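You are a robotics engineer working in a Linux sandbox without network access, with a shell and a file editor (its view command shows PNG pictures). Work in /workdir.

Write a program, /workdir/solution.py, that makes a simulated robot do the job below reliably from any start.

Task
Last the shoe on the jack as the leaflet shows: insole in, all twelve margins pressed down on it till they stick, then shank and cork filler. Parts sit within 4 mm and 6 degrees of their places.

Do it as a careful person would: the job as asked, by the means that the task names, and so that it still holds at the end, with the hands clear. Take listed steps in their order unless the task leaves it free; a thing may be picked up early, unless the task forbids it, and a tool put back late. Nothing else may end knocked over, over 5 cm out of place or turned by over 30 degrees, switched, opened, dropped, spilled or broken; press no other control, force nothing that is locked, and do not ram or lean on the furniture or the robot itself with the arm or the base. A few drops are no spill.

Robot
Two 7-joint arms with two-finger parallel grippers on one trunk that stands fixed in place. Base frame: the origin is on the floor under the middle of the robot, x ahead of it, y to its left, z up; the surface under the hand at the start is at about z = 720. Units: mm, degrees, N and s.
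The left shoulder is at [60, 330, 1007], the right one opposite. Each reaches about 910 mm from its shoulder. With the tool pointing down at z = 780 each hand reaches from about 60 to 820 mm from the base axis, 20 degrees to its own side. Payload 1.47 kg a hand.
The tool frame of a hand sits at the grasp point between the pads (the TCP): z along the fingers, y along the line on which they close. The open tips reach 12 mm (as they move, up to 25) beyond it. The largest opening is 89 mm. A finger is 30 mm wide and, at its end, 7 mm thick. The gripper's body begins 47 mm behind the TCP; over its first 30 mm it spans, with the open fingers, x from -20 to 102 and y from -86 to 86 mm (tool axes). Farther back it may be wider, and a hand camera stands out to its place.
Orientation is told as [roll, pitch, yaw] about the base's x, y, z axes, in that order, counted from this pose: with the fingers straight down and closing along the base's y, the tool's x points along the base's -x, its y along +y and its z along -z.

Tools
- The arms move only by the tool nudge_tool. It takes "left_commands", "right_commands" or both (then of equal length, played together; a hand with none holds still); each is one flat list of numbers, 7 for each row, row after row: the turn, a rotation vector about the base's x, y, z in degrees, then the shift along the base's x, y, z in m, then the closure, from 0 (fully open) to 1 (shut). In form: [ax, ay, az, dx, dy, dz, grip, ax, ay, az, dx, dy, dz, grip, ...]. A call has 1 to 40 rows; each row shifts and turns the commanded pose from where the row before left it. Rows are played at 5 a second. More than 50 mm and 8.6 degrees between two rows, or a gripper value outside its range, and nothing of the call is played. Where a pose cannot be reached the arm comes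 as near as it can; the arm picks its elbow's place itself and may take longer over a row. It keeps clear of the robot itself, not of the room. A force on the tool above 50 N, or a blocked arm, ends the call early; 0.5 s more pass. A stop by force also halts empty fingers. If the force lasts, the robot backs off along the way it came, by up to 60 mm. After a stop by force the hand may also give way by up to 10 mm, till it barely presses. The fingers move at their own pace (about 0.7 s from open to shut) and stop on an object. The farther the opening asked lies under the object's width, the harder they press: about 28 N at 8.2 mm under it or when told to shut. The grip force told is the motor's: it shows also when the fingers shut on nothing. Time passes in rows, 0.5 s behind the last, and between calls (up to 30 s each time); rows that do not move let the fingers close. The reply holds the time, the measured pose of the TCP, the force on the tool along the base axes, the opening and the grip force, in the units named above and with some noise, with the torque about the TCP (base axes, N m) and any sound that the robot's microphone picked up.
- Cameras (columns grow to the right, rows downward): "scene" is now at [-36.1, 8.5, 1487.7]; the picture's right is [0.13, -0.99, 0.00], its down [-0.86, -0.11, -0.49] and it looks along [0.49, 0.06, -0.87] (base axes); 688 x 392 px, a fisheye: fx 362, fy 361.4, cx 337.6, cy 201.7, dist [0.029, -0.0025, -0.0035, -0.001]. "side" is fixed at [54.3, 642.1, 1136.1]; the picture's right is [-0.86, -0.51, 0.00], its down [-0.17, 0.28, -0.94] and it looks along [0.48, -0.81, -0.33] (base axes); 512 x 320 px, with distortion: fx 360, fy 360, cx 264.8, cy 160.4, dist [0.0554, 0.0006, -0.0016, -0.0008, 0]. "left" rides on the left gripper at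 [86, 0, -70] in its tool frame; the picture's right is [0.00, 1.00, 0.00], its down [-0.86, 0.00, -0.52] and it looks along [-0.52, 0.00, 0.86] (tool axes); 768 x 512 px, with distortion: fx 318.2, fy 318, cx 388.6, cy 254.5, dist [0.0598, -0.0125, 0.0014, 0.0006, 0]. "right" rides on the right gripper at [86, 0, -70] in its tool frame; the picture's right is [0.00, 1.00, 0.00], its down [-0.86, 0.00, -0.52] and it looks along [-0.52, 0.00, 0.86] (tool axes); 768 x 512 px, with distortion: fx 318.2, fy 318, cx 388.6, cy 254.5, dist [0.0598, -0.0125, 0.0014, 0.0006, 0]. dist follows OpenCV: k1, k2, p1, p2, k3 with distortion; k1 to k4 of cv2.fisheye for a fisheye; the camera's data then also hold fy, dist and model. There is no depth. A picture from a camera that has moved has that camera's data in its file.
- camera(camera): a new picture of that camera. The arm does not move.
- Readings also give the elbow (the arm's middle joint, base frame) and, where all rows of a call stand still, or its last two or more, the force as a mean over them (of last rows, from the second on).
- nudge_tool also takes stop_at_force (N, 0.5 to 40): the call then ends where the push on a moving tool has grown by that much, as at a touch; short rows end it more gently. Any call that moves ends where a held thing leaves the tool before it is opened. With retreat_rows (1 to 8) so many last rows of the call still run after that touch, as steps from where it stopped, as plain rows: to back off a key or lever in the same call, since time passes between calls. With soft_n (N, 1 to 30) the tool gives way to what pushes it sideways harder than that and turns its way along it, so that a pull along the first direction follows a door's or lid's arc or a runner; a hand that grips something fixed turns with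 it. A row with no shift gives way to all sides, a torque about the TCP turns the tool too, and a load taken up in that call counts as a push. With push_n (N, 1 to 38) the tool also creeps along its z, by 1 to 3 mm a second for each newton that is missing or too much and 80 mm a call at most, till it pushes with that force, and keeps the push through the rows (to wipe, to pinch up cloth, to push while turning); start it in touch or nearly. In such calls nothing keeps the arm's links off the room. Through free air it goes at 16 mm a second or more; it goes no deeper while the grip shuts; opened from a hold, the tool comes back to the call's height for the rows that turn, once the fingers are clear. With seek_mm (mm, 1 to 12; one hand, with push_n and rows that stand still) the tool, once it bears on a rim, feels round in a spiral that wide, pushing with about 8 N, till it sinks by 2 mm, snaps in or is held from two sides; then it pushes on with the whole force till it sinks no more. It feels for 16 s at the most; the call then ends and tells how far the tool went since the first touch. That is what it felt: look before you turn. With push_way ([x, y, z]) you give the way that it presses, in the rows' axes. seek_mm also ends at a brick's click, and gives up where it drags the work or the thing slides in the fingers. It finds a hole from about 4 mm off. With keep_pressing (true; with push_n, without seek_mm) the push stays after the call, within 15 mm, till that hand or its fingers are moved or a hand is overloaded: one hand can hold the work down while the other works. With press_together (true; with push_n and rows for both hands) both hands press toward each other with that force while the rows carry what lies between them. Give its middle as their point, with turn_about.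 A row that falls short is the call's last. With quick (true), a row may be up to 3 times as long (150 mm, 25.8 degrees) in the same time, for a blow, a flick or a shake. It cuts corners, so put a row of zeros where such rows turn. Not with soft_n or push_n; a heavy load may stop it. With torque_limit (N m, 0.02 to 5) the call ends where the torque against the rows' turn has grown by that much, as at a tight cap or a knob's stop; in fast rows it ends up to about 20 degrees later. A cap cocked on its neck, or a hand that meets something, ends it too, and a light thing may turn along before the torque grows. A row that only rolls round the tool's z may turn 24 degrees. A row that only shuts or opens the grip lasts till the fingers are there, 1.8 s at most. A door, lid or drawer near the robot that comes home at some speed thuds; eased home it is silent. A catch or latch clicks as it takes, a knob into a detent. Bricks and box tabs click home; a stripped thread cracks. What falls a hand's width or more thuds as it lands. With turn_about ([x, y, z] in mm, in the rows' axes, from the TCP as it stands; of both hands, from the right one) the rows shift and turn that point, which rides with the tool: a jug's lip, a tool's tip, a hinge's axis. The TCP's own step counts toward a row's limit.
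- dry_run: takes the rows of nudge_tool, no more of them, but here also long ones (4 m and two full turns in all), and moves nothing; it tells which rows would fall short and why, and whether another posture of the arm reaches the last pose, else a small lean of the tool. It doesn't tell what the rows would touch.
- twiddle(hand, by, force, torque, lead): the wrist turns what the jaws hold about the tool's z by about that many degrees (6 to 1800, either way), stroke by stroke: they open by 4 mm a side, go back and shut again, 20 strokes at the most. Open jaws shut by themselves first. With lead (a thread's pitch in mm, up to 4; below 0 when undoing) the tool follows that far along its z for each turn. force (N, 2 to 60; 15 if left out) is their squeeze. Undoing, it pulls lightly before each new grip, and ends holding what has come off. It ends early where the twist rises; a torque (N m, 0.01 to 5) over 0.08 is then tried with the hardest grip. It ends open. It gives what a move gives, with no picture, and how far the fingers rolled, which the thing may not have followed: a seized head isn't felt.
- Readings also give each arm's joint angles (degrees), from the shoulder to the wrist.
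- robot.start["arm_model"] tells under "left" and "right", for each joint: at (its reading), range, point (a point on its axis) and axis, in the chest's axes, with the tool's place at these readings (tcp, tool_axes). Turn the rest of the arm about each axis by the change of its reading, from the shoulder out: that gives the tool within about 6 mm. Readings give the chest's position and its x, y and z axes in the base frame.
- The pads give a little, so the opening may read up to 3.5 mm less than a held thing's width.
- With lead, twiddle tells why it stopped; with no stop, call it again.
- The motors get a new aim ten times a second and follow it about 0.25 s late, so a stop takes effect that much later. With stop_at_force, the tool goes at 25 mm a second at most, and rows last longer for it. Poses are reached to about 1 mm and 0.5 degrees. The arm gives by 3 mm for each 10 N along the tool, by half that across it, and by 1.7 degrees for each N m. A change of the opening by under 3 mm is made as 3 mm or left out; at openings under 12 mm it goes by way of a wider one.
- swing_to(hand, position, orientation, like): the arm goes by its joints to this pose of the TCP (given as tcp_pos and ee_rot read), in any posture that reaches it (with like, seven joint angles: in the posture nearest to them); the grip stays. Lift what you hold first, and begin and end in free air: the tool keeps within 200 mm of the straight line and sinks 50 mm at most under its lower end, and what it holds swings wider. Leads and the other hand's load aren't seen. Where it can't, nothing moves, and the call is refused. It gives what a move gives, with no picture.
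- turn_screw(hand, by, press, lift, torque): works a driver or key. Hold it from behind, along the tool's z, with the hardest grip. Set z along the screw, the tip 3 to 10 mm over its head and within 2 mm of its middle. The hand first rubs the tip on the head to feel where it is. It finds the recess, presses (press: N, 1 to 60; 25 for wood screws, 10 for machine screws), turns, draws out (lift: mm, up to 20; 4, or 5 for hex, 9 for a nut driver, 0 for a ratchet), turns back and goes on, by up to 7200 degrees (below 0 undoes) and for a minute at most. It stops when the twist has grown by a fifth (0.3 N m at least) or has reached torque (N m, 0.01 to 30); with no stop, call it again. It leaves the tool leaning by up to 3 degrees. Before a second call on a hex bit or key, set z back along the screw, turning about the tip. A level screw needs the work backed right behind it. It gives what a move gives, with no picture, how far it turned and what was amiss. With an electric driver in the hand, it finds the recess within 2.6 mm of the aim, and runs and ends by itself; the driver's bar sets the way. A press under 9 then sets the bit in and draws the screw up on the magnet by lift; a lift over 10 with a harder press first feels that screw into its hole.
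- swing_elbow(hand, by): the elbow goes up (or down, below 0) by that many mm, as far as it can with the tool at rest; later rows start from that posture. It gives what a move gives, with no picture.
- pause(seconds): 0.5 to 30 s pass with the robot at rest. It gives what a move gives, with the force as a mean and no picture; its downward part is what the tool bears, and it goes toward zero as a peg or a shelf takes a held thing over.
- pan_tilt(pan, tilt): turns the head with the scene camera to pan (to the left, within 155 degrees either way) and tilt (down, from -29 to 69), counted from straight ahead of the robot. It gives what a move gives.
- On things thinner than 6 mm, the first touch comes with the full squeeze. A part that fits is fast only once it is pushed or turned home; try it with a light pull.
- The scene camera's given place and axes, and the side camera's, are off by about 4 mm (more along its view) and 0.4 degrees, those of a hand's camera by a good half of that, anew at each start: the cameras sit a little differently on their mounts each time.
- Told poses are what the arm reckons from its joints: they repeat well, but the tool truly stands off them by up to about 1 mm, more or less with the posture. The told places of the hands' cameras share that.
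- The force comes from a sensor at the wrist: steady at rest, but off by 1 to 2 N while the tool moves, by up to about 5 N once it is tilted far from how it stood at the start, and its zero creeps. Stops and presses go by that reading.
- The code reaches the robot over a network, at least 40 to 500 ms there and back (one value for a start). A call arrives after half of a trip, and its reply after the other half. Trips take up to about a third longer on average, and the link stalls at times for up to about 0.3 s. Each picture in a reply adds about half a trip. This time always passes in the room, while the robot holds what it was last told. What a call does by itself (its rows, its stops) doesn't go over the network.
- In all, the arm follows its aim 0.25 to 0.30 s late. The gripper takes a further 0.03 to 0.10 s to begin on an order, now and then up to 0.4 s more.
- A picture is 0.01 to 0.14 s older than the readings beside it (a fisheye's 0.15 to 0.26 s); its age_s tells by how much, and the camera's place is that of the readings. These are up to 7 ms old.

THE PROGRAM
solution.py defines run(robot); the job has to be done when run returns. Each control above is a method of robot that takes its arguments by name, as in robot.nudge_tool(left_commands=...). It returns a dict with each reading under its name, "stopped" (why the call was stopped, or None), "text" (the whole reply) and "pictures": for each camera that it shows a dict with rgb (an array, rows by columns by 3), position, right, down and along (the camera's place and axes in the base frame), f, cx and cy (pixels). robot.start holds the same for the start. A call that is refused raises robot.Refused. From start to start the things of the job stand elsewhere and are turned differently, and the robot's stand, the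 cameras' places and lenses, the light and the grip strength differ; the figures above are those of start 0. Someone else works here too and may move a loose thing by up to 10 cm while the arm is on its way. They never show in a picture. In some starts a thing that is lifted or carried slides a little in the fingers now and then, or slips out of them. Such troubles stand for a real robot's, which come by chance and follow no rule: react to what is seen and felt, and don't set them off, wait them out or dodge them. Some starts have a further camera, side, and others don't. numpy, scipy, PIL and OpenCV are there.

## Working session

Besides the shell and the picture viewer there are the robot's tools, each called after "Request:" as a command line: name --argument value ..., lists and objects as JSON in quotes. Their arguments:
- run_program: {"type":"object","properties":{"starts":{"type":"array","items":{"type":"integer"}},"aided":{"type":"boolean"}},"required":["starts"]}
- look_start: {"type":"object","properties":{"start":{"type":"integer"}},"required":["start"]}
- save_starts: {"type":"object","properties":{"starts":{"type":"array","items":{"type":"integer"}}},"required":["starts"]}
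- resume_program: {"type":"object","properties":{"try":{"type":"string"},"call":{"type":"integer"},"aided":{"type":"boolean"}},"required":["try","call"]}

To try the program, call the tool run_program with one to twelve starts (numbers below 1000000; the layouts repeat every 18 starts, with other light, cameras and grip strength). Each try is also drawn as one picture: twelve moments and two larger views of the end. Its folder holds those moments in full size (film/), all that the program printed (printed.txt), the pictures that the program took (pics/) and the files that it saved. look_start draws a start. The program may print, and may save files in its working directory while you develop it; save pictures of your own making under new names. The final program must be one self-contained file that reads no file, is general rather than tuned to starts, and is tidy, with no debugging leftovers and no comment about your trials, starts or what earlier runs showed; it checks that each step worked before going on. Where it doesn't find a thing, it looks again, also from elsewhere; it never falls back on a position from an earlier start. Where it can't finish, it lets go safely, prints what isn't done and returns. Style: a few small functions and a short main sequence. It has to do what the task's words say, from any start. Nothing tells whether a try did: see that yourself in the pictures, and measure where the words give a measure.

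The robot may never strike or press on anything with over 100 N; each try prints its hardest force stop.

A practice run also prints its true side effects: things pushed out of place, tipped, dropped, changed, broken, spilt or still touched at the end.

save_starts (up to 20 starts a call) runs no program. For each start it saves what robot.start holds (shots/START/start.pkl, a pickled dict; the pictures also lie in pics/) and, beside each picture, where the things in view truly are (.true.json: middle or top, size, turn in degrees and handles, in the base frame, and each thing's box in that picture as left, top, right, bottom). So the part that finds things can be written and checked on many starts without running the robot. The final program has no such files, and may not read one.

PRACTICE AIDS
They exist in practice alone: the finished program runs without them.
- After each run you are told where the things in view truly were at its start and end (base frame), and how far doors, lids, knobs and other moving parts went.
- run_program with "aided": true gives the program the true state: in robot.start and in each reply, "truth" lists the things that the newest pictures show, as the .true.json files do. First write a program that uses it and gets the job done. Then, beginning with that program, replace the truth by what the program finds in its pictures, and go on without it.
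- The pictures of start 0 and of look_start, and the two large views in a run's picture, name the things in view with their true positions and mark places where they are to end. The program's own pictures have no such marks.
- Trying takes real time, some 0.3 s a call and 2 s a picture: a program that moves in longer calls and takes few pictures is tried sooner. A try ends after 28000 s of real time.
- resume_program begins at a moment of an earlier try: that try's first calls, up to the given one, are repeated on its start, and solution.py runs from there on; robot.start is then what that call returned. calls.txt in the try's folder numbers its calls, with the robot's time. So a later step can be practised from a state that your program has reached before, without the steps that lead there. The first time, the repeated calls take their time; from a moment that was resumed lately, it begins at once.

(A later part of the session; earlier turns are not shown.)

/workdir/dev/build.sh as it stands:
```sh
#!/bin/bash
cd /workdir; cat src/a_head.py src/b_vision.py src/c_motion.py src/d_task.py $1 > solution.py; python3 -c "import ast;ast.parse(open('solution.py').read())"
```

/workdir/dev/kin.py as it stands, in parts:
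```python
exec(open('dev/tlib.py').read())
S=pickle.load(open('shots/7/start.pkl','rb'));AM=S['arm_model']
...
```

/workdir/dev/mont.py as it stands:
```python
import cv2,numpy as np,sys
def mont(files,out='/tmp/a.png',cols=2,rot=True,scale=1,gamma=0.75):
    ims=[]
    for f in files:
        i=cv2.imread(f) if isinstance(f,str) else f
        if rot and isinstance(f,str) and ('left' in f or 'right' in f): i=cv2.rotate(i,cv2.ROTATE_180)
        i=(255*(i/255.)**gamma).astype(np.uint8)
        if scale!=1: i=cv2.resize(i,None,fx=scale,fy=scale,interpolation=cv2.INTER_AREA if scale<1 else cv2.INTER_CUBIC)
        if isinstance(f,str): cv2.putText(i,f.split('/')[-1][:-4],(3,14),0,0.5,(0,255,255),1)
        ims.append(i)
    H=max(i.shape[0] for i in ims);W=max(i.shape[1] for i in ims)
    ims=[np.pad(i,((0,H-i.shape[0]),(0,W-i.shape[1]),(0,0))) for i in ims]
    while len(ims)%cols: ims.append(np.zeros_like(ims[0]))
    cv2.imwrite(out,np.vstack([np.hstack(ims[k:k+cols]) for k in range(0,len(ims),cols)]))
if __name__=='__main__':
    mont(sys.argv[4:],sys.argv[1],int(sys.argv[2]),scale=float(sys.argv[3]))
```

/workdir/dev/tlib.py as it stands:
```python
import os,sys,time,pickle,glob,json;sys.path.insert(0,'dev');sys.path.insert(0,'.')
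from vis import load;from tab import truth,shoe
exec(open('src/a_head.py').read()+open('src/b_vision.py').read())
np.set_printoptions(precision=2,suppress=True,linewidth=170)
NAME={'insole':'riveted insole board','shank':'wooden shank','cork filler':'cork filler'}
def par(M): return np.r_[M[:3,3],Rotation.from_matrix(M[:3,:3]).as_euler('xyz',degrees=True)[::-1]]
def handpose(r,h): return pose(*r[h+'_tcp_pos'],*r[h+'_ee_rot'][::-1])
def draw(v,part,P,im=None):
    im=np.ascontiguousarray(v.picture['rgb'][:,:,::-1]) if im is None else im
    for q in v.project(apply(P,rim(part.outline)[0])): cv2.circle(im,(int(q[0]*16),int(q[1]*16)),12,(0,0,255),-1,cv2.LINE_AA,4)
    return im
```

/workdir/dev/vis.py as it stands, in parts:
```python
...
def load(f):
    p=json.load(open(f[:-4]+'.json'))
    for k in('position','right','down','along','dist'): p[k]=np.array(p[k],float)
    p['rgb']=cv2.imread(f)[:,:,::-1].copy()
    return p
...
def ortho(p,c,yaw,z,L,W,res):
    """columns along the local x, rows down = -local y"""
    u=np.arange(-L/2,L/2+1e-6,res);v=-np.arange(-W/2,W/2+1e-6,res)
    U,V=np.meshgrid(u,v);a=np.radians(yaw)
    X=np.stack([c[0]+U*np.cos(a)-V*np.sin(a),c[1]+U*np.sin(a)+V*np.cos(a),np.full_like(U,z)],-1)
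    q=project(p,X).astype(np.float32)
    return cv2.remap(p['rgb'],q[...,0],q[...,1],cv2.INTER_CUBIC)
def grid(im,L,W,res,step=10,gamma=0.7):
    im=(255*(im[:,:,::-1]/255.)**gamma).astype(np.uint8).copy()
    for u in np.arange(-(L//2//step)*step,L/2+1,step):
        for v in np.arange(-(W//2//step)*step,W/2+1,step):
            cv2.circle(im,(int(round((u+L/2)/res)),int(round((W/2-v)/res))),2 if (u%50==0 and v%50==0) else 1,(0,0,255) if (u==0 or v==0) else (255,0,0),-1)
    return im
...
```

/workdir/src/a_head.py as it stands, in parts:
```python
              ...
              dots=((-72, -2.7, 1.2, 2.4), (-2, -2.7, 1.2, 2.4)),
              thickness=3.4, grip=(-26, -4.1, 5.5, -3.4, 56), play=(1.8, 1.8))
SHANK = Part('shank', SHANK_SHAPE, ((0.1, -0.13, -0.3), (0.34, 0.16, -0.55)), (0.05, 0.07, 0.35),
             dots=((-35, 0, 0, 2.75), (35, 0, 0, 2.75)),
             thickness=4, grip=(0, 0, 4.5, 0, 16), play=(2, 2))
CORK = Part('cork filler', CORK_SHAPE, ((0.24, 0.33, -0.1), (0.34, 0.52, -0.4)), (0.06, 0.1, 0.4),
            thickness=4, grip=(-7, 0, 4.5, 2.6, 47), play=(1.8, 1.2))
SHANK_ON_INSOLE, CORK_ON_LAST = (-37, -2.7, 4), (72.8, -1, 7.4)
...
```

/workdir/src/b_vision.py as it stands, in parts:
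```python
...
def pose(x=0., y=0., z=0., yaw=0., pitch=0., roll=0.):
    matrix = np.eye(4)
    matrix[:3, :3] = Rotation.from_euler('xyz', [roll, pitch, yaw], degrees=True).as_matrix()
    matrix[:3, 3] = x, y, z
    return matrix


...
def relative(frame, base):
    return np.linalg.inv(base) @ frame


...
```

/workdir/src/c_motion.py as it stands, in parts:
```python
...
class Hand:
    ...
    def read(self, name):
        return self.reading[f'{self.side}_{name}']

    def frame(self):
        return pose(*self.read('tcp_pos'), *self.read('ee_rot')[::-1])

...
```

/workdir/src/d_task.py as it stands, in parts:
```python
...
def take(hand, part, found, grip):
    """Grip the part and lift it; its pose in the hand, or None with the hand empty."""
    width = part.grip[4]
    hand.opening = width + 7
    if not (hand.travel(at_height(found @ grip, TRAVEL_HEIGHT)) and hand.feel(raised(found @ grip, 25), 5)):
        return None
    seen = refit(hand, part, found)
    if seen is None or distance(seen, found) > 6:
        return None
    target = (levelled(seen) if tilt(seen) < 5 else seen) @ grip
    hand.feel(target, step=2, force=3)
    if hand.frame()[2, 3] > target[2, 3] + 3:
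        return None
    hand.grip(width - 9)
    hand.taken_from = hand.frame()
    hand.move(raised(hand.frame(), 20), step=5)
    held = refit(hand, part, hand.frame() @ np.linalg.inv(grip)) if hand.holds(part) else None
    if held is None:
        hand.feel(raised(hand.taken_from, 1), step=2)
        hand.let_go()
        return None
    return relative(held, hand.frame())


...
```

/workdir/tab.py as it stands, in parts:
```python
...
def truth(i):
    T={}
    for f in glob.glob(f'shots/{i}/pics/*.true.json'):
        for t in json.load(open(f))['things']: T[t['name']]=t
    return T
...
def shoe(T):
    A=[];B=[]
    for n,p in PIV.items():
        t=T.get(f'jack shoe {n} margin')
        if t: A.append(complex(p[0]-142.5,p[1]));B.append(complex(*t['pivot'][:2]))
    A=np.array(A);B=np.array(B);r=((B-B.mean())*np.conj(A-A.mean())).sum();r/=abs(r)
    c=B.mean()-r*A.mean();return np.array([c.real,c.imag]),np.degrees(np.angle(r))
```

View /tmp/a.png

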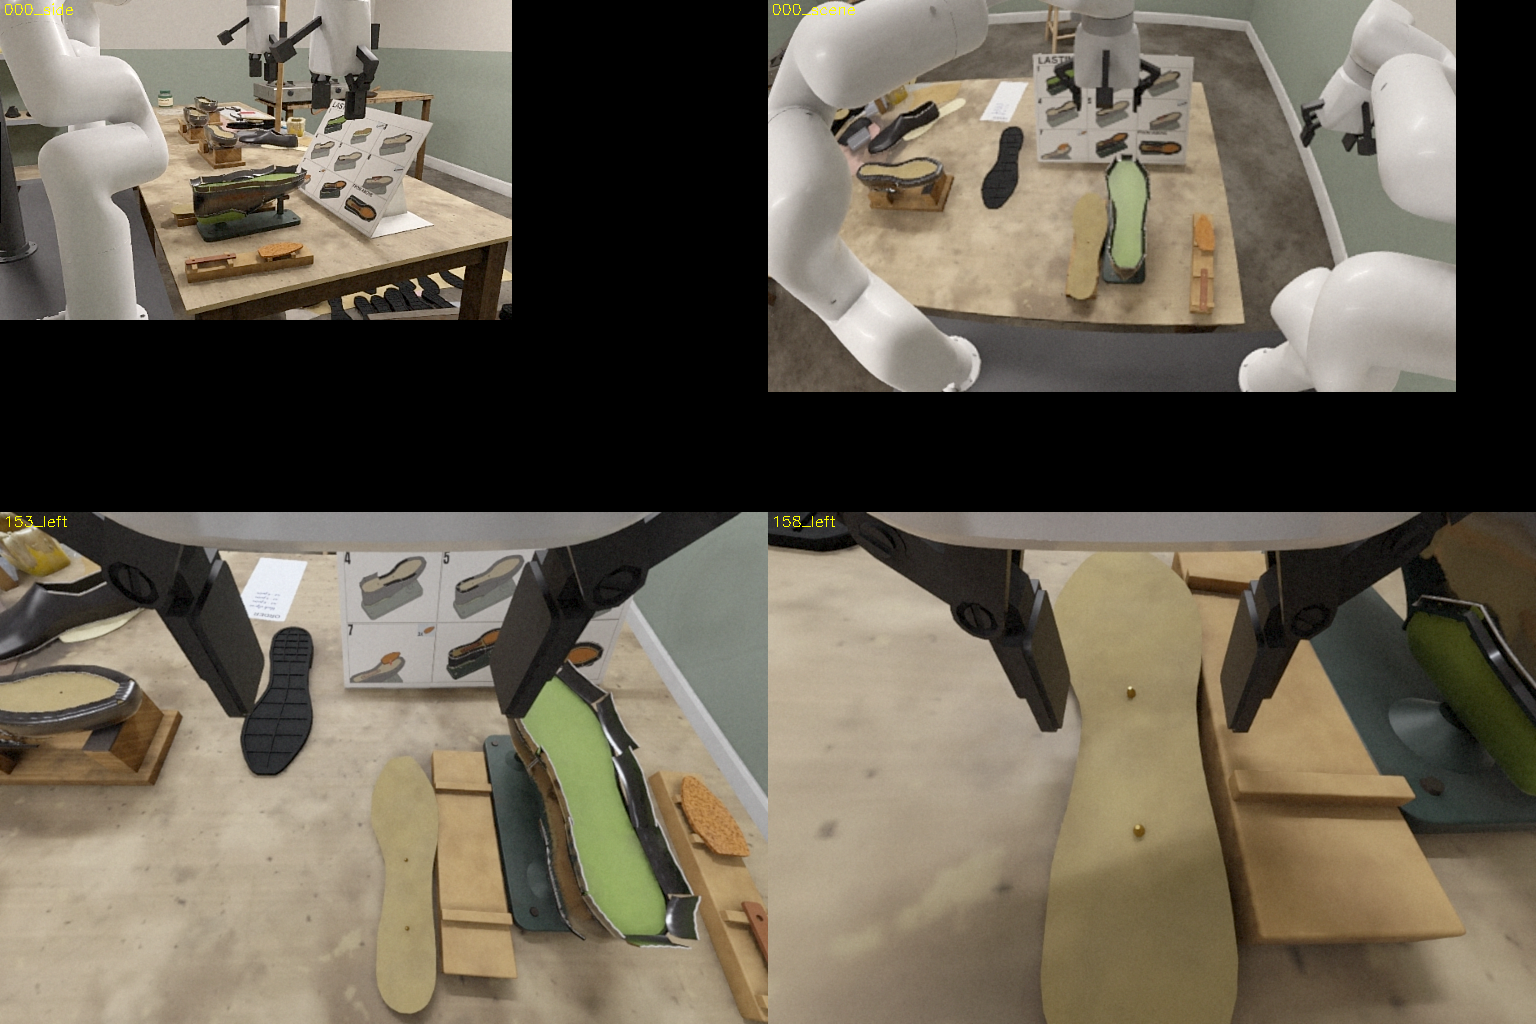

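```bash
cd /workdir && cp -r src src_v2 && python3 - <<'E'
s=open('src/a_head.py').read()
s=s.replace("grip=(-26, -4.1, 5.5, -3.4, 56)","grip=(-26, -4.1, 11, -3.4, 56)").replace("grip=(0, 0, 4.5, 0, 16)","grip=(0, 0, 11, 0, 16)").replace("grip=(-7, 0, 4.5, 2.6, 47)","grip=(-7, 0, 11, 2.6, 47)")
open('src/a_head.py','w').write(s)
s=open('src/d_task.py').read()
s=s.replace("""    if hand.frame()[2, 3] > target[2, 3] + 3:
        return None
""","""    short = relative(hand.frame(), target)[2, 3]
    if short > part.grip[2] - 2:
        return None
    grip = grip @ pose(z=short)
""")
open('src/d_task.py','w').write(s)
E
bash dev/build.sh dev/hook.py; cat dev/slide.py
```

```text
exec(open('dev/ov.py').read().split("if __name__")[0])
for run in sorted(glob.glob(f'runs/{sys.argv[1]}_*')):
    F=pickle.load(open(run+'/fits.pkl','rb'));o={}
    for f in F:
        if f['part']!='last' and not f['rivets'] and f['args'] and f['args'][0]==(3,3,2,3,2,2):
            d=par(np.linalg.inv(f['guess'])@f['P']);seated=f['part']=='insole' and 825<f['P'][2,3]<842
            if (np.linalg.norm(d[:3])>3.2 or abs(d[3:5]).max()>2.5 or f['share']<.55) and not (seated and f['share']>.55 and np.linalg.norm(d[:2])<2): print(run[5:],f['pic'],f['part'],'z%d'%f['P'][2,3],d.round(1),round(f['share'],2))
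```

Request:
run_program --starts '[553,2017,408]'

```text
start 553: the program ran to its end; ended at 174 s after 85 calls; force stops 0; side effects: none; picture: runs/026_start553/film.png
truly, at the start (base frame, mm): riveted insole board middle [372.0, 64.0, 754.0], turned -3.0 degrees; wooden shank middle [262.0, -201.0, 752.0], turned -6.0 degrees; cork filler middle [408.0, -217.0, 752.0], turned -6.0 degrees; jack shoe inner ball margin middle [462.0, 22.0, 849.0], turned to 102.0 degrees (shut 0.0, open 102.0); jack shoe inner toe margin middle [525.0, 14.0, 847.0], turned to 102.0 degrees (shut 0.0, open 102.0); jack shoe inner waist margin middle [393.0, 7.0, 848.0], turned to 102.0 degrees (shut 0.0, open 102.0); jack shoe outer ball margin middle [464.0, -74.0, 848.0], turned to 102.0 degrees (shut 0.0, open 102.0); jack shoe outer toe margin middle [525.0, -59.0, 847.0], turned to 102.0 degrees (shut 0.0, open 102.0); jack shoe toe tip margin middle [558.0, -22.0, 846.0], turned to 102.0 degrees (shut 0.0, open 102.0); jack shoe outer waist margin middle [393.0, -65.0, 847.0], turned to 102.0 degrees (shut 0.0, open 102.0); jack shoe inner quarter margin middle [329.0, 9.0, 847.0], turned to 102.0 degrees (shut 0.0, open 102.0); jack shoe outer quarter margin middle [328.0, -61.0, 846.0], turned to 102.0 degrees (shut 0.0, open 102.0); jack shoe inner heel corner margin middle [284.0, 6.0, 847.0], turned to 102.0 degrees (shut 0.0, open 102.0); jack shoe outer heel corner margin middle [284.0, -55.0, 847.0], turned to 102.0 degrees (shut 0.0, open 102.0); jack shoe heel back margin middle [266.0, -25.0, 847.0], turned to 102.0 degrees (shut 0.0, open 102.0); insole rest middle [372.0, 64.0, 735.0], turned -3.0 degrees
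truly, at the end (base frame, mm): riveted insole board middle [375.0, 118.0, 743.0], turned -7.0 degrees; wooden shank middle [262.0, -201.0, 752.0], turned -6.0 degrees; cork filler middle [408.0, -217.0, 752.0], turned -6.0 degrees; filler rest middle [342.0, -210.0, 735.0], turned -6.0 degrees; jack shoe outer quarter margin middle [328.0, -61.0, 846.0], turned to 102.0 degrees (shut 0.0, open 102.0); jack shoe outer waist margin middle [393.0, -65.0, 847.0], turned to 102.0 degrees (shut 0.0, open 102.0); jack shoe outer heel corner margin middle [284.0, -55.0, 847.0], turned to 102.0 degrees (shut 0.0, open 102.0); jack shoe outer ball margin middle [464.0, -74.0, 848.0], turned to 102.0 degrees (shut 0.0, open 102.0); jack shoe heel back margin middle [266.0, -25.0, 847.0], turned to 102.0 degrees (shut 0.0, open 102.0); jack shoe inner quarter margin middle [329.0, 9.0, 847.0], turned to 102.0 degrees (shut 0.0, open 102.0); jack shoe inner heel corner margin middle [284.0, 6.0, 847.0], turned to 102.0 degrees (shut 0.0, open 102.0); jack shoe inner waist margin middle [393.0, 7.0, 848.0], turned to 102.0 degrees (shut 0.0, open 102.0); lasted black shoe middle [515.0, 590.0, 786.0], turned -90.0 degrees; jack shoe outer toe margin middle [525.0, -59.0, 847.0], turned to 102.0 degrees (shut 0.0, open 102.0); jack shoe inner ball margin middle [462.0, 22.0, 849.0], turned to 102.0 degrees (shut 0.0, open 102.0); soling cradle middle [515.0, 590.0, 754.0], turned -90.0 degrees
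truly, parts that move: jack shoe inner ball margin turns from 0 (shut) to 102 (open) degrees: 102 at the start, 102 to 102 on the way, 102 at the end; jack shoe inner toe margin turns from 0 (shut) to 102 (open) degrees: 102 at the start, 102 to 102 on the way, 102 at the end; jack shoe inner waist margin turns from 0 (shut) to 102 (open) degrees: 102 at the start, 102 to 102 on the way, 102 at the end; jack shoe outer ball margin turns from 0 (shut) to 102 (open) degrees: 102 at the start, 102 to 102 on the way, 102 at the end; jack shoe outer toe margin turns from 0 (shut) to 102 (open) degrees: 102 at the start, 102 to 102 on the way, 102 at the end; jack shoe toe tip margin turns from 0 (shut) to 102 (open) degrees: 102 at the start, 102 to 102 on the way, 102 at the end; jack shoe outer waist margin turns from 0 (shut) to 102 (open) degrees: 102 at the start, 102 to 102 on the way, 102 at the end; jack shoe inner quarter margin turns from 0 (shut) to 102 (open) degrees: 102 at the start, 102 to 102 on the way, 102 at the end
['Not done: insole, margins, shank, cork filler (the insole could not be picked up)\n']

start 2017: the program ran to its end; ended at 275 s after 176 calls; force stops 0; side effects: none; picture: runs/026_start2017/film.png
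truly, at the start (base frame, mm): riveted insole board middle [428.0, 123.0, 754.0], turned 16.0 degrees; wooden shank middle [321.0, -200.0, 752.0], turned 16.0 degrees; cork filler middle [463.0, -161.0, 752.0], turned 16.0 degrees; jack shoe inner ball margin middle [462.0, 22.0, 849.0], turned to 102.0 degrees (shut 0.0, open 102.0); jack shoe inner waist margin middle [393.0, 8.0, 848.0], turned to 102.0 degrees (shut 0.0, open 102.0); jack shoe inner toe margin middle [525.0, 14.0, 847.0], turned to 102.0 degrees (shut 0.0, open 102.0); jack shoe toe tip margin middle [558.0, -22.0, 846.0], turned to 102.0 degrees (shut 0.0, open 102.0); jack shoe inner quarter margin middle [329.0, 9.0, 847.0], turned to 102.0 degrees (shut 0.0, open 102.0); jack shoe outer ball margin middle [464.0, -74.0, 848.0], turned to 102.0 degrees (shut 0.0, open 102.0); jack shoe outer toe margin middle [525.0, -58.0, 847.0], turned to 102.0 degrees (shut 0.0, open 102.0); jack shoe outer waist margin middle [393.0, -65.0, 847.0], turned to 102.0 degrees (shut 0.0, open 102.0); jack shoe inner heel corner margin middle [284.0, 6.0, 847.0], turned to 102.0 degrees (shut 0.0, open 102.0); jack shoe outer quarter margin middle [328.0, -61.0, 846.0], turned to 102.0 degrees (shut 0.0, open 102.0); jack shoe heel back margin middle [266.0, -25.0, 847.0], turned to 102.0 degrees (shut 0.0, open 102.0); jack shoe outer heel corner margin middle [284.0, -55.0, 847.0], turned to 102.0 degrees (shut 0.0, open 102.0); insole rest middle [428.0, 123.0, 735.0], turned 16.0 degrees
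truly, at the end (base frame, mm): riveted insole board middle [413.0, -25.0, 838.0], turned 0.0 degrees; wooden shank middle [376.0, -27.0, 839.0], turned -1.0 degrees; cork filler middle [483.0, -26.0, 839.0], turned 0.0 degrees; jack shoe outer quarter margin middle [329.0, -48.0, 839.0], turned to 0.5 degrees (shut 0.0, open 102.0); filler rest middle [398.0, -179.0, 735.0], turned 16.0 degrees; jack shoe outer waist margin middle [394.0, -52.0, 839.0], turned to 0.5 degrees (shut 0.0, open 102.0); jack shoe outer heel corner margin middle [291.0, -43.0, 839.0], turned to 0.5 degrees (shut 0.0, open 102.0); jack shoe outer ball margin middle [464.0, -59.0, 839.0], turned to 0.5 degrees (shut 0.0, open 102.0); jack shoe heel back margin middle [280.0, -25.0, 839.0], turned to 0.5 degrees (shut 0.0, open 102.0); lasted black shoe middle [515.0, 590.0, 786.0], turned -90.0 degrees; jack shoe inner heel corner margin middle [291.0, -7.0, 839.0], turned to 0.5 degrees (shut 0.0, open 102.0); insole rest middle [428.0, 123.0, 735.0], turned 16.0 degrees; jack shoe inner quarter margin middle [328.0, -4.0, 839.0], turned to 0.5 degrees (shut 0.0, open 102.0); jack shoe inner waist margin middle [394.0, -7.0, 839.0], turned to 0.5 degrees (shut 0.0, open 102.0); jack shoe outer toe margin middle [520.0, -47.0, 839.0], turned to 0.5 degrees (shut 0.0, open 102.0); jack shoe inner ball margin middle [465.0, 7.0, 839.0], turned to 0.5 degrees (shut 0.0, open 102.0)
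truly, parts that move: jack shoe inner ball margin turns from 0 (shut) to 102 (open) degrees: 102 at the start, -0 to 102 on the way, 0.5 at the end; jack shoe inner waist margin turns from 0 (shut) to 102 (open) degrees: 102 at the start, -0 to 108.6 on the way, 0.5 at the end; jack shoe inner toe margin turns from 0 (shut) to 102 (open) degrees: 102 at the start, -0 to 102 on the way, 0.5 at the end; jack shoe toe tip margin turns from 0 (shut) to 102 (open) degrees: 102 at the start, -0 to 102 on the way, 0.5 at the end; jack shoe inner quarter margin turns from 0 (shut) to 102 (open) degrees: 102 at the start, -0 to 102 on the way, 0.5 at the end; jack shoe outer ball margin turns from 0 (shut) to 102 (open) degrees: 102 at the start, -0 to 102 on the way, 0.5 at the end; jack shoe outer toe margin turns from 0 (shut) to 102 (open) degrees: 102 at the start, -0 to 102.2 on the way, 0.5 at the end; jack shoe outer waist margin turns from 0 (shut) to 102 (open) degrees: 102 at the start, -0 to 107.1 on the way, 0.5 at the end
[]

start 408: the program ran to its end; ended at 350 s after 210 calls; force stops 0; side effects: none; picture: runs/026_start408/film.png
truly, at the start (base frame, mm): riveted insole board middle [586.0, 17.0, 754.0], turned -38.0 degrees; wooden shank middle [361.0, -118.0, 752.0], turned -22.0 degrees; cork filler middle [497.0, -174.0, 752.0], turned -22.0 degrees; jack shoe heel back margin middle [453.0, 6.0, 847.0], turned to 102.0 degrees (shut 0.0, open 102.0); jack shoe outer waist margin middle [515.0, -111.0, 847.0], turned to 102.0 degrees (shut 0.0, open 102.0); jack shoe outer ball margin middle [559.0, -168.0, 848.0], turned to 102.0 degrees (shut 0.0, open 102.0); jack shoe inner heel corner margin middle [488.0, 15.0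, 847.0], turned to 102.0 degrees (shut 0.0, open 102.0); jack shoe outer heel corner margin middle [445.0, -28.0, 847.0], turned to 102.0 degrees (shut 0.0, open 102.0); jack shoe outer quarter margin middle [472.0, -63.0, 846.0], turned to 102.0 degrees (shut 0.0, open 102.0); jack shoe inner quarter margin middle [522.0, -14.0, 847.0], turned to 102.0 degrees (shut 0.0, open 102.0); jack shoe outer toe margin middle [613.0, -201.0, 847.0], turned to 102.0 degrees (shut 0.0, open 102.0); jack shoe inner waist margin middle [566.0, -61.0, 848.0], turned to 102.0 degrees (shut 0.0, open 102.0); jack shoe inner ball margin middle [625.0, -99.0, 849.0], turned to 102.0 degrees (shut 0.0, open 102.0); jack shoe toe tip margin middle [662.0, -198.0, 846.0], turned to 102.0 degrees (shut 0.0, open 102.0); jack shoe inner toe margin middle [664.0, -149.0, 847.0], turned to 102.0 degrees (shut 0.0, open 102.0); filler rest middle [435.0, -149.0, 735.0], turned -22.0 degrees
truly, at the end (base frame, mm): riveted insole board middle [555.0, -97.0, 838.0], turned -46.0 degrees; wooden shank middle [528.0, -72.0, 839.0], turned -46.0 degrees; cork filler middle [606.0, -150.0, 839.0], turned -46.0 degrees; jack shoe outer ball margin middle [569.0, -158.0, 839.0], turned to 0.5 degrees (shut 0.0, open 102.0); jack shoe outer waist margin middle [525.0, -103.0, 839.0], turned to 0.5 degrees (shut 0.0, open 102.0); filler rest middle [429.0, -155.0, 735.0], turned -21.0 degrees; jack shoe outer toe margin middle [617.0, -189.0, 839.0], turned to 0.5 degrees (shut 0.0, open 102.0); jack shoe outer quarter margin middle [481.0, -55.0, 839.0], turned to 0.5 degrees (shut 0.0, open 102.0); jack shoe outer heel corner margin middle [458.0, -24.0, 839.0], turned to 0.5 degrees (shut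 0.0, open 102.0); jack shoe inner waist margin middle [557.0, -72.0, 839.0], turned to 0.5 degrees (shut 0.0, open 102.0); jack shoe toe tip margin middle [653.0, -189.0, 839.0], turned to 0.5 degrees (shut 0.0, open 102.0); jack shoe heel back margin middle [463.0, -4.0, 839.0], turned to 0.5 degrees (shut 0.0, open 102.0); jack shoe inner ball margin middle [617.0, -112.0, 839.0], turned to 0.5 degrees (shut 0.0, open 102.0); jack shoe inner quarter margin middle [512.0, -22.0, 839.0], turned to 0.5 degrees (shut 0.0, open 102.0); jack shoe inner toe margin middle [652.0, -155.0, 839.0], turned to 0.5 degrees (shut 0.0, open 102.0); jack shoe inner heel corner margin middle [483.0, 2.0, 839.0], turned to 0.5 degrees (shut 0.0, open 102.0)
truly, parts that move: jack shoe heel back margin turns from 0 (shut) to 102 (open) degrees: 102 at the start, -0 to 102 on the way, 0.5 at the end; jack shoe outer waist margin turns from 0 (shut) to 102 (open) degrees: 102 at the start, -0 to 116.5 on the way, 0.5 at the end; jack shoe outer ball margin turns from 0 (shut) to 102 (open) degrees: 102 at the start, -0 to 102 on the way, 0.5 at the end; jack shoe inner heel corner margin turns from 0 (shut) to 102 (open) degrees: 102 at the start, -0 to 102 on the way, 0.5 at the end; jack shoe outer heel corner margin turns from 0 (shut) to 102 (open) degrees: 102 at the start, -0 to 102 on the way, 0.5 at the end; jack shoe outer quarter margin turns from 0 (shut) to 102 (open) degrees: 102 at the start, -0 to 102 on the way, 0.5 at the end; jack shoe inner quarter margin turns from 0 (shut) to 102 (open) degrees: 102 at the start, -0 to 102.2 on the way, 0.5 at the end; jack shoe outer toe margin turns from 0 (shut) to 102 (open) degrees: 102 at the start, -0 to 102.1 on the way,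 0.5 at the end
[]
```

```bash
cd /workdir && grep -v 'search' runs/026_start553/log.txt | awk '!/ fit / || $NF>0.5' | cut -c1-170 | sed -n 16,50p; for s in 2017 408; do echo; grep -v search runs/026_start$s/log.txt | awk '!/ fit / || $NF>0.5' | grep -v 'standing\|STATE\|mount\|fit last' | cut -c1-130; done
```

```text
39 grip left [-26.   -4.1  10.6  -3.4   0.    0. ]
  43 t 78.3 left [360.9, 79.3, 777.8] [-0.2, 0.0, -5.9] F [0.0, 0.0, 0.0] w 0.0 row 10 (left hand): touch 
  44 t 81.1 left [361.3, 79.4, 777.4] [-0.2, 0.0, -6.4] F [-0.9, 0.7, 3.0] w 0.0  
  45 t 83.1 left [360.8, 89.7, 777.4] [-0.3, 0.0, -6.4] F [0.0, -1.1, 2.9] w 0.0  
46 rub [360.3  79.6 777.7  -6.    0.    0. ] 3 [ 0. 10.  0.  0.  0.  0.]
46 room insole 4.9 slid True
49 fit insole [375.6 117.4 741.3  -6.7  -2.6 -30. ] share 0.99 
49 fit insole [377.1 117.2 734.5  -6.8  -4.4 -28.1] share 0.96 
50 grip left [-26.   -4.1  10.6  -3.4   0.    0. ]
50 room insole 71.1 slid False
53 fit insole [374.9 117.1 742.   -6.5  -2.7 -31. ] share 0.63 
  54 t 101.9 left [349.5, 121.1, 764.3] [-30.2, -4.1, -9.7] F [-0.4, 0.8, 1.5] w 62.6 row 8 (left hand): touch 
57 fit insole [376.6 114.8 735.   -8.3  -3.    5.7] share 0.55 
57 fit insole [378.  113.  719.2  -7.7  -9.2   8.3] share 0.75 
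58 grip left [-26.   -4.1  10.6  -3.4   0.    0. ]
58 room insole 24.9 slid False
  60 t 117.1 left [350.3, 111.1, 769.7] [8.6, -8.6, -11.1] F [0.0, 0.7, 1.4] w 62.6 row 33 (left hand): touch 
63 fit insole [376.5 114.9 736.2  -8.5  -2.    7.5] share 0.53 
63 fit insole [378.5 113.2 718.9  -7.6  -8.9   7. ] share 0.65 
64 grip left [-26.   -4.1  10.6  -3.4   0.    0. ]
64 room insole 26.0 slid False
  66 t 132.9 left [351.4, 111.5, 768.8] [7.3, -8.4, -11.0] F [-0.1, 0.1, 0.7] w 62.6 row 34 (left hand): touch 
69 fit insole [376.2 114.6 734.6  -8.4  -2.8   7.9] share 0.52 
69 fit insole [377.6 113.4 720.1  -7.8  -8.6   6.4] share 0.62 
74 fit insole [378.8 112.9 716.3  -7.5  -9.5   9.1] share 0.69 
75 grip left [-26.   -4.1  10.6  -3.4   0.    0. ]
75 room insole 24.2 slid False
  77 t 155.3 left [352.2, 110.2, 770.2] [9.7, -8.7, -10.9] F [0.1, 0.6, 1.1] w 62.6 row 33 (left hand): touch 
80 fit insole [375.9 114.  732.   -8.2  -4.   11.3] share 0.75 
80 fit insole [378.9 113.1 718.6  -7.4  -8.3   6.4] share 0.69 
81 grip left [-26.   -4.1  10.6  -3.4   0.    0. ]
81 room insole 26.2 slid False
  83 t 170.8 left [352.1, 112.1, 768.3] [6.7, -8.0, -10.6] F [0.7, 0.6, 0.9] w 62.6 row 34 (left hand): touch 
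Not done: insole, margins, shank, cork filler (the insole could not be picked up)

27 fit insole [428.2 122.7 752.8  15.3  -0.5  -1.1] share 0.95 
27 fit insole [428.2 122.7 752.4  15.3  -0.5  -1.2] share 0.94 
28 grip left [-26.   -4.1  10.6  -3.4   0.    0. ]
28 room insole 31.7 slid False
31 fit insole [427.4 122.5 753.4  15.2  -0.3  -0.3] share 0.83 
35 fit insole [427.3 123.  773.8  14.9  -0.3   0. ] share 0.63 
35 picked insole w 55.5 [ 26.3   5.6 -11.3   3.   -0.2   0. ]
37 fit insole [412.8 -25.5 884.6  -0.4   0.   -0.3] share 0.60 
39 fit insole [413.7 -26.  866.   -0.4  -0.    0.6] share 0.62 
  40 t 54.0 left [387.6, -30.7, 875.8] [0.4, 0.0, -3.4] F [-0.6, -0.9, -0.1] w 55.5 row 4 (left hand): touch 
42 put insole True place [413.4 -25.6 837.4  -0.4  -0.    0. ]
45 fit insole [412.7 -25.4 834.8  -0.7  -0.8   1.3] share 0.84 
45 settle insole True
118 fit insole [412.2 -25.2 837.4  -0.2   0.    0. ] share 0.71 
118 rivets [ 1.4 -0.2  3.4 -0.3  0.   0. ]
123 fit shank [ 319.3 -199.8  753.7   15.7    1.     0.2] share 1.00 
123 fit shank [ 320.8 -199.3  747.5   15.6   -2.2    0.3] share 1.00 
123 fit shank [ 292.5 -207.7  814.1   15.3    0.5   14.3] share 0.69 
124 grip right [ 0.   0.  14.3  0.   0.   0. ]
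124 room shank 82.2 slid False
127 fit shank [ 320.9 -200.   753.4   15.6   -0.1   -0.4] share 0.96 
131 fit shank [ 321.7 -200.   772.7   15.8    0.1   -1.1] share 0.76 
131 picked shank w 15.5 [  1.   -0.4 -13.6  -0.    0.1  -1. ]
133 fit shank [374.5 -27.4 878.3   0.    0.1  -0.2] share 0.76 
135 fit shank [375.9 -27.7 855.   -0.6   0.2  -0.2] share 0.79 
  136 t 210.5 right [374.3, -27.7, 864.9] [1.3, 0.0, -0.6] F [-0.1, -0.3, 0.4] w 15.9 row 8 (right hand): touch 
138 put shank True place [375.2 -27.7 841.4  -0.2   0.    0. ]
  141 t 220.7 right [375.6, -27.5, 865.3] [-0.1, 0.2, -0.5] F [-0.2, 0.0, 0.1] w 0.0 row 12 (right hand): touch 
  142 t 223.3 right [375.7, -27.8, 865.2] [0.3, 0.0, -0.5] F [-1.4, -1.3, 5.5] w 0.0  
143 rub [375.2 -27.7 866.4  -0.6   0.    0. ] 4 None
146 fit shank [375.1 -27.1 840.8  -0.6   0.3  -0.7] share 0.97 
146 settle shank True
151 fit cork filler [ 460.7 -160.9  754.7   15.9    1.9    0.1] share 0.99 
151 fit cork filler [ 461.4 -160.8  752.    16.     0.2   -0.2] share 0.99 
152 grip right [-7.   0.  12.   2.6  0.   0. ]
152 room cork filler 22.6 slid False
155 fit cork filler [ 463.4 -160.7  753.6   15.8    0.8    0.9] share 0.98 
159 fit cork filler [ 462.6 -162.3  773.6   15.2   -1.1    1.4] share 0.93 
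159 picked cork filler w 47.4 [  6.   -1.2 -12.1  -2.9  -0.7   1.3]
161 fit cork filler [484.3 -26.  877.6   0.3   0.3  -0.8] share 0.94 
163 fit cork filler [483.8 -25.7 857.3   0.3   0.    0.6] share 0.92 
  164 t 255.5 right [477.0, -24.8, 863.7] [-0.7, 0.3, 2.6] F [-0.2, 0.0, 0.3] w 47.4 row 8 (right hand): touch 
166 put cork filler True place [483.6 -25.9 841.4   0.1   0.    0. ]
  169 t 266.2 right [483.8, -26.0, 865.3] [0.3, 0.0, 2.6] F [-0.3, 0.0, 0.1] w 0.0 row 12 (right hand): touch 
  170 t 268.9 right [483.9, -25.8, 865.3] [0.2, 0.0, 2.6] F [-1.3, -1.5, 4.0] w 0.0  
171 rub [483.6 -25.9 866.4   2.6   0.    0. ] 4 None
174 fit cork filler [482.3 -25.4 840.8   0.   -0.3   1.7] share 0.98 
174 settle cork filler True

28 fit insole [585.4  18.5 753.2 -38.2   0.    0.1] share 0.92 
28 fit insole [585.4  18.5 752.7 -38.2  -0.1   0.4] share 0.92 
29 grip left [-26.   -4.1  10.6  -3.4   0.    0. ]
  33 t 48.8 left [564.9, 25.6, 777.7] [-19.9, 1.2, -41.8] F [-0.1, 0.1, 0.6] w 0.0 row 13 (left hand): touch 
  34 t 51.4 left [565.1, 25.5, 777.5] [-19.9, 1.2, -41.9] F [-0.7, 0.5, 2.7] w 0.0  
  35 t 54.4 left [586.2, 45.4, 777.3] [-19.9, 1.1, -41.9] F [-0.6, -1.3, 2.9] w 0.0  
36 rub [564.7  25.1 779.1 -41.8   1.3 -20. ] 3 [20.6 20.4  0.   0.   0.   0. ]
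36 room insole -14.2 slid True
39 fit insole [600.9  32.6 752.8 -38.    0.1  -0.8] share 0.99 
39 fit insole [600.8  32.7 752.4 -38.1  -0.   -0.6] share 0.99 
40 grip left [-26.   -4.1  10.6  -3.4   0.    0. ]
  44 t 74.4 left [582.5, 34.9, 778.2] [0.3, -0.2, -41.1] F [0.2, 0.2, 0.2] w 0.0 row 10 (left hand): touch 
  45 t 77.0 left [582.7, 34.3, 777.3] [0.3, -0.2, -41.2] F [-0.6, 1.2, 4.0] w 0.0  
  46 t 78.6 left [587.5, 40.4, 777.2] [0.1, -0.1, -41.2] F [-1.6, 0.0, 2.8] w 0.0  
47 rub [582.   34.8 777.8 -41.4   0.    0. ] 3 [5.7 5.6 0.  0.  0.  0. ]
47 room insole 6.7 slid True
50 fit insole [606.3  39.2 753.1 -38.2   0.2  -0.5] share 0.99 
50 fit insole [606.4  39.2 752.7 -38.2   0.1  -0.1] share 0.99 
51 grip left [-26.   -4.1  10.6  -3.4   0.    0. ]
51 room insole 15.2 slid False
54 fit insole [606.7  39.3 752.7 -38.2  -0.1   0.1] share 0.84 
58 fit insole [607.5  39.3 772.9 -37.9   0.1  -0.2] share 0.66 
58 picked insole w 55.7 [ 26.1   5.7 -11.4   3.6   0.5   0.2]
60 fit insole [556.3 -97.1 884.6 -45.6  -0.1   0.4] share 0.62 
62 fit insole [556.7 -96.2 865.9 -45.5   0.1  -0.3] share 0.63 
  63 t 108.6 left [535.0, -80.4, 871.9] [-0.4, -0.5, -49.0] F [-0.3, 0.5, 0.4] w 55.7 row 8 (left hand): touch 
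65 put insole True place [556.6 -97.  837.4 -45.3  -0.    0. ]
68 fit insole [556.3 -97.2 833.7 -45.5  -0.8  -0.1] share 0.72 
68 settle insole True
141 fit insole [555.3 -96.  837.4 -45.6  -0.    0. ] share 0.71 
141 rivets [-2.5  0.3  3.4 -0.2 -0.   0. ]
146 fit shank [ 361.3 -119.2  750.9  157.     1.8    1.9] share 1.00 
146 fit shank [ 363.7 -118.6  743.4  156.3    5.     0.1] share 1.00 
147 grip right [ 0.   0.  14.3  0.   0.   0. ]
147 room shank 62.4 slid False
150 fit shank [ 361.3 -118.1  754.1  -22.4   -0.1   -1.1] share 0.95 
154 fit shank [ 362.  -117.2  773.6  -22.5   -0.3   -0.1] share 0.78 
154 picked shank w 16.0 [  1.    0.3 -15.5  -0.   -0.2  -0.2]
156 fit shank [528.1 -70.9 878.4 -45.7   0.4  -0.5] share 0.76 
158 fit shank [526.6 -70.9 857.7 -45.6   0.3  -0.6] share 0.75 
  159 t 263.2 right [526.3, -71.6, 864.6] [0.8, -0.1, -45.6] F [-0.1, 0.9, 0.6] w 16.0 row 10 (right hand): touch 
161 put shank True place [527.5 -71.5 841.4 -45.6  -0.    0. ]
  164 t 273.8 right [528.3, -71.6, 864.9] [0.0, -0.1, -45.6] F [-0.3, 0.4, 0.5] w 0.0 row 14 (right hand): touch 
  165 t 276.4 right [528.5, -71.5, 864.9] [0.1, -0.1, -45.6] F [0.4, -0.1, 3.4] w 0.0  
166 rub [527.5 -71.5 866.4 -45.6   0.    0. ] 4 None
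169 fit shank [528.4 -71.3 841.1 -45.9   0.1  -0.3] share 0.97 
169 settle shank True
174 fit cork filler [ 496.9 -175.4  753.5  -22.1    0.6    0.9] share 0.97 
174 fit cork filler [ 498.1 -175.1  749.3  -22.6   -1.4    3.2] share 0.97 
175 grip right [-7.   0.  12.   2.6  0.   0. ]
  179 t 298.9 right [428.1, -148.3, 766.2] [0.0, 0.3, -19.4] F [-0.3, 0.5, 0.2] w 0.0 row 10 (right hand): touch 
  180 t 301.6 right [428.1, -148.2, 766.1] [-0.2, 0.0, -19.5] F [-2.9, -1.7, 8.8] w 0.0  
  181 t 303.5 right [422.2, -155.9, 766.3] [0.4, -0.2, -19.4] F [3.4, 3.0, 6.5] w 0.0  
182 rub [ 428.3 -147.6  765.   -19.5    0.     0. ] 8 [-10.   -9.8  -0.    0.    0.    0. ]
182 room cork filler -2.5 slid True
185 fit cork filler [ 491.2 -180.4  753.3  -20.7    0.6    0.6] share 0.99 
185 fit cork filler [ 492.  -180.2  750.   -21.    -1.     2.4] share 0.98 
186 grip right [-7.   0.  12.   2.6  0.   0. ]
186 room cork filler 5.9 slid False
189 fit cork filler [ 492.2 -179.8  754.2  -21.     0.4    0.7] share 0.97 
193 fit cork filler [ 492.8 -180.3  774.2  -21.2    0.5   -0.3] share 0.85 
193 picked cork filler w 47.2 [  7.6  -0.2 -11.8  -2.4   0.4  -0.4]
195 fit cork filler [ 606.9 -150.5  876.6  -44.9   -2.2    0.8] share 0.90 
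197 fit cork filler [ 607.5 -150.3  857.8  -45.6    0.3    0.4] share 0.90 
  198 t 330.7 right [603.1, -145.7, 863.5] [-0.2, 1.4, -43.1] F [-0.2, 0.8, 0.5] w 47.2 row 9 (right hand): touch 
200 put cork filler True place [ 607.3 -150.6  841.4  -45.4   -0.    -0. ]
  203 t 341.4 right [607.5, -150.3, 864.9] [-0.1, -0.2, -43.2] F [-0.2, 0.4, 0.2] w 0.0 row 13 (right hand): touch 
  204 t 344.0 right [607.7, -150.3, 864.9] [-0.1, -0.1, -43.2] F [-1.3, -0.5, 3.9] w 0.0  
205 rub [ 607.3 -150.6  866.4  -43.2    0.     0. ] 4 None
208 fit cork filler [ 606.4 -149.9  840.9  -46.1   -0.9    1.4] share 0.97 
208 settle cork filler True
```

```bash
cd /workdir && cat > /tmp/t.py <<'E'
exec(open('dev/tlib.py').read())
from vis import ortho,grid
from mont import mont
ims=[]
for i in range(18):
    c,y=shoe(truth(i));p=load(f'shots/{i}/pics/000_scene.png')
    im=np.ascontiguousarray(ortho(p,c,y,720,800,760,3)[:,:,::-1])
    for u in range(-400,401,100):
        for v in range(-300,301,100): cv2.circle(im,(int((u+400)/3),int((380-v)/3)),1,(0,0,255),-1)
    im=cv2.rotate(im,cv2.ROTATE_90_COUNTERCLOCKWISE);cv2.putText(im,str(i),(3,14),0,.5,(0,255,255));ims.append(im)
mont(ims,cols=6)
E
python3 /tmp/t.py
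```

```text
(no output)
```

View /tmp/a.png

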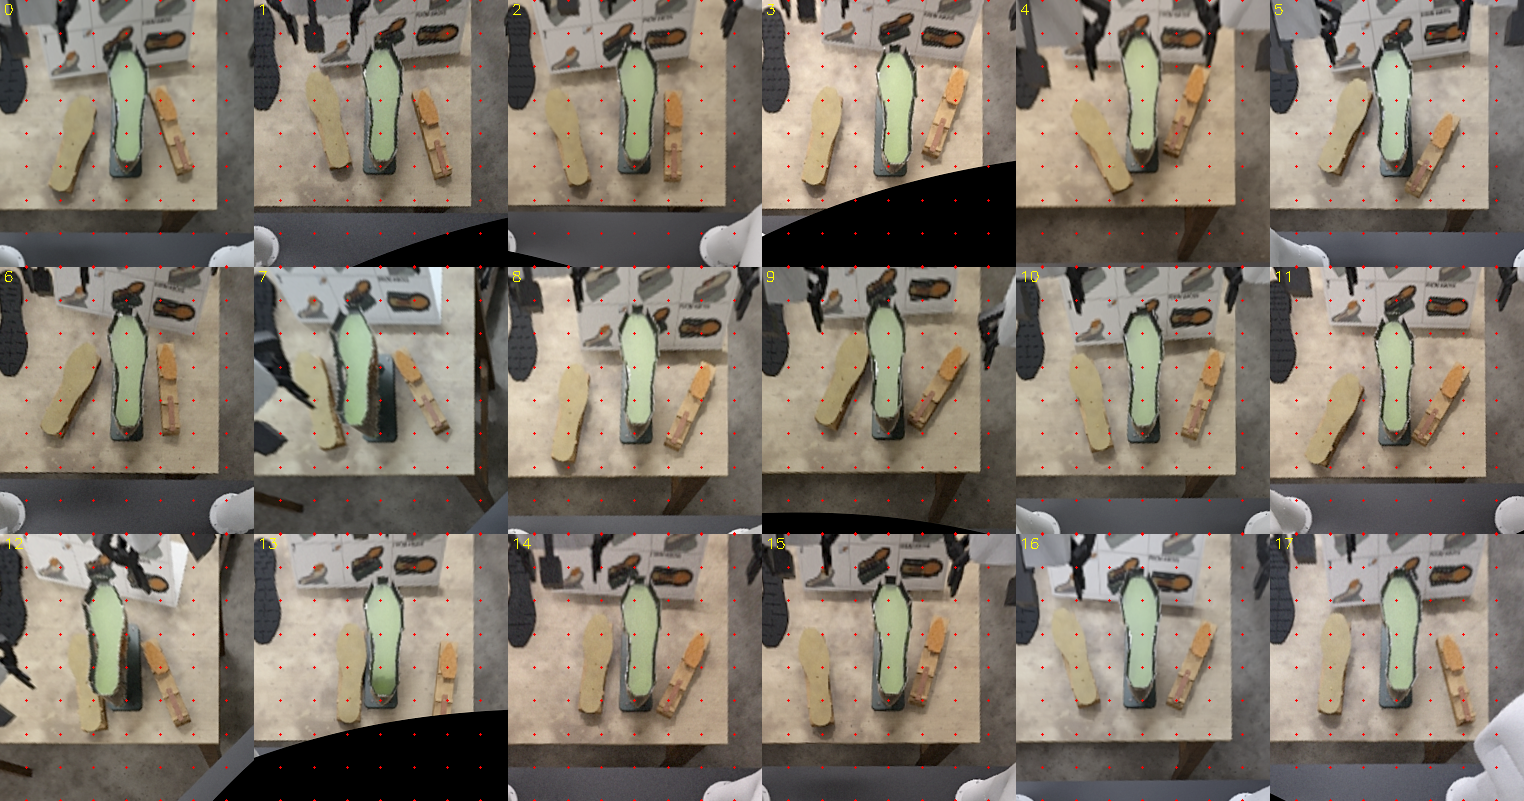

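```bash
cd /workdir
cat > /tmp/t.py <<'E'
exec(open('dev/tlib.py').read())
from vis import ortho,grid
ims=[]
for run,k in (('024_start408','006_right'),('026_start2017','006_right')):
    st=int(run.split('start')[1]);c,y=shoe(truth(st%18));p=load(f'runs/{run}/pics/{k}.png')
    ims.append(grid(ortho(p,c,y,730,400,200,.5),400,200,.5))
cv2.imwrite('/tmp/a.png',np.vstack(ims))
E
python3 /tmp/t.py
```

```text
(no output)
```

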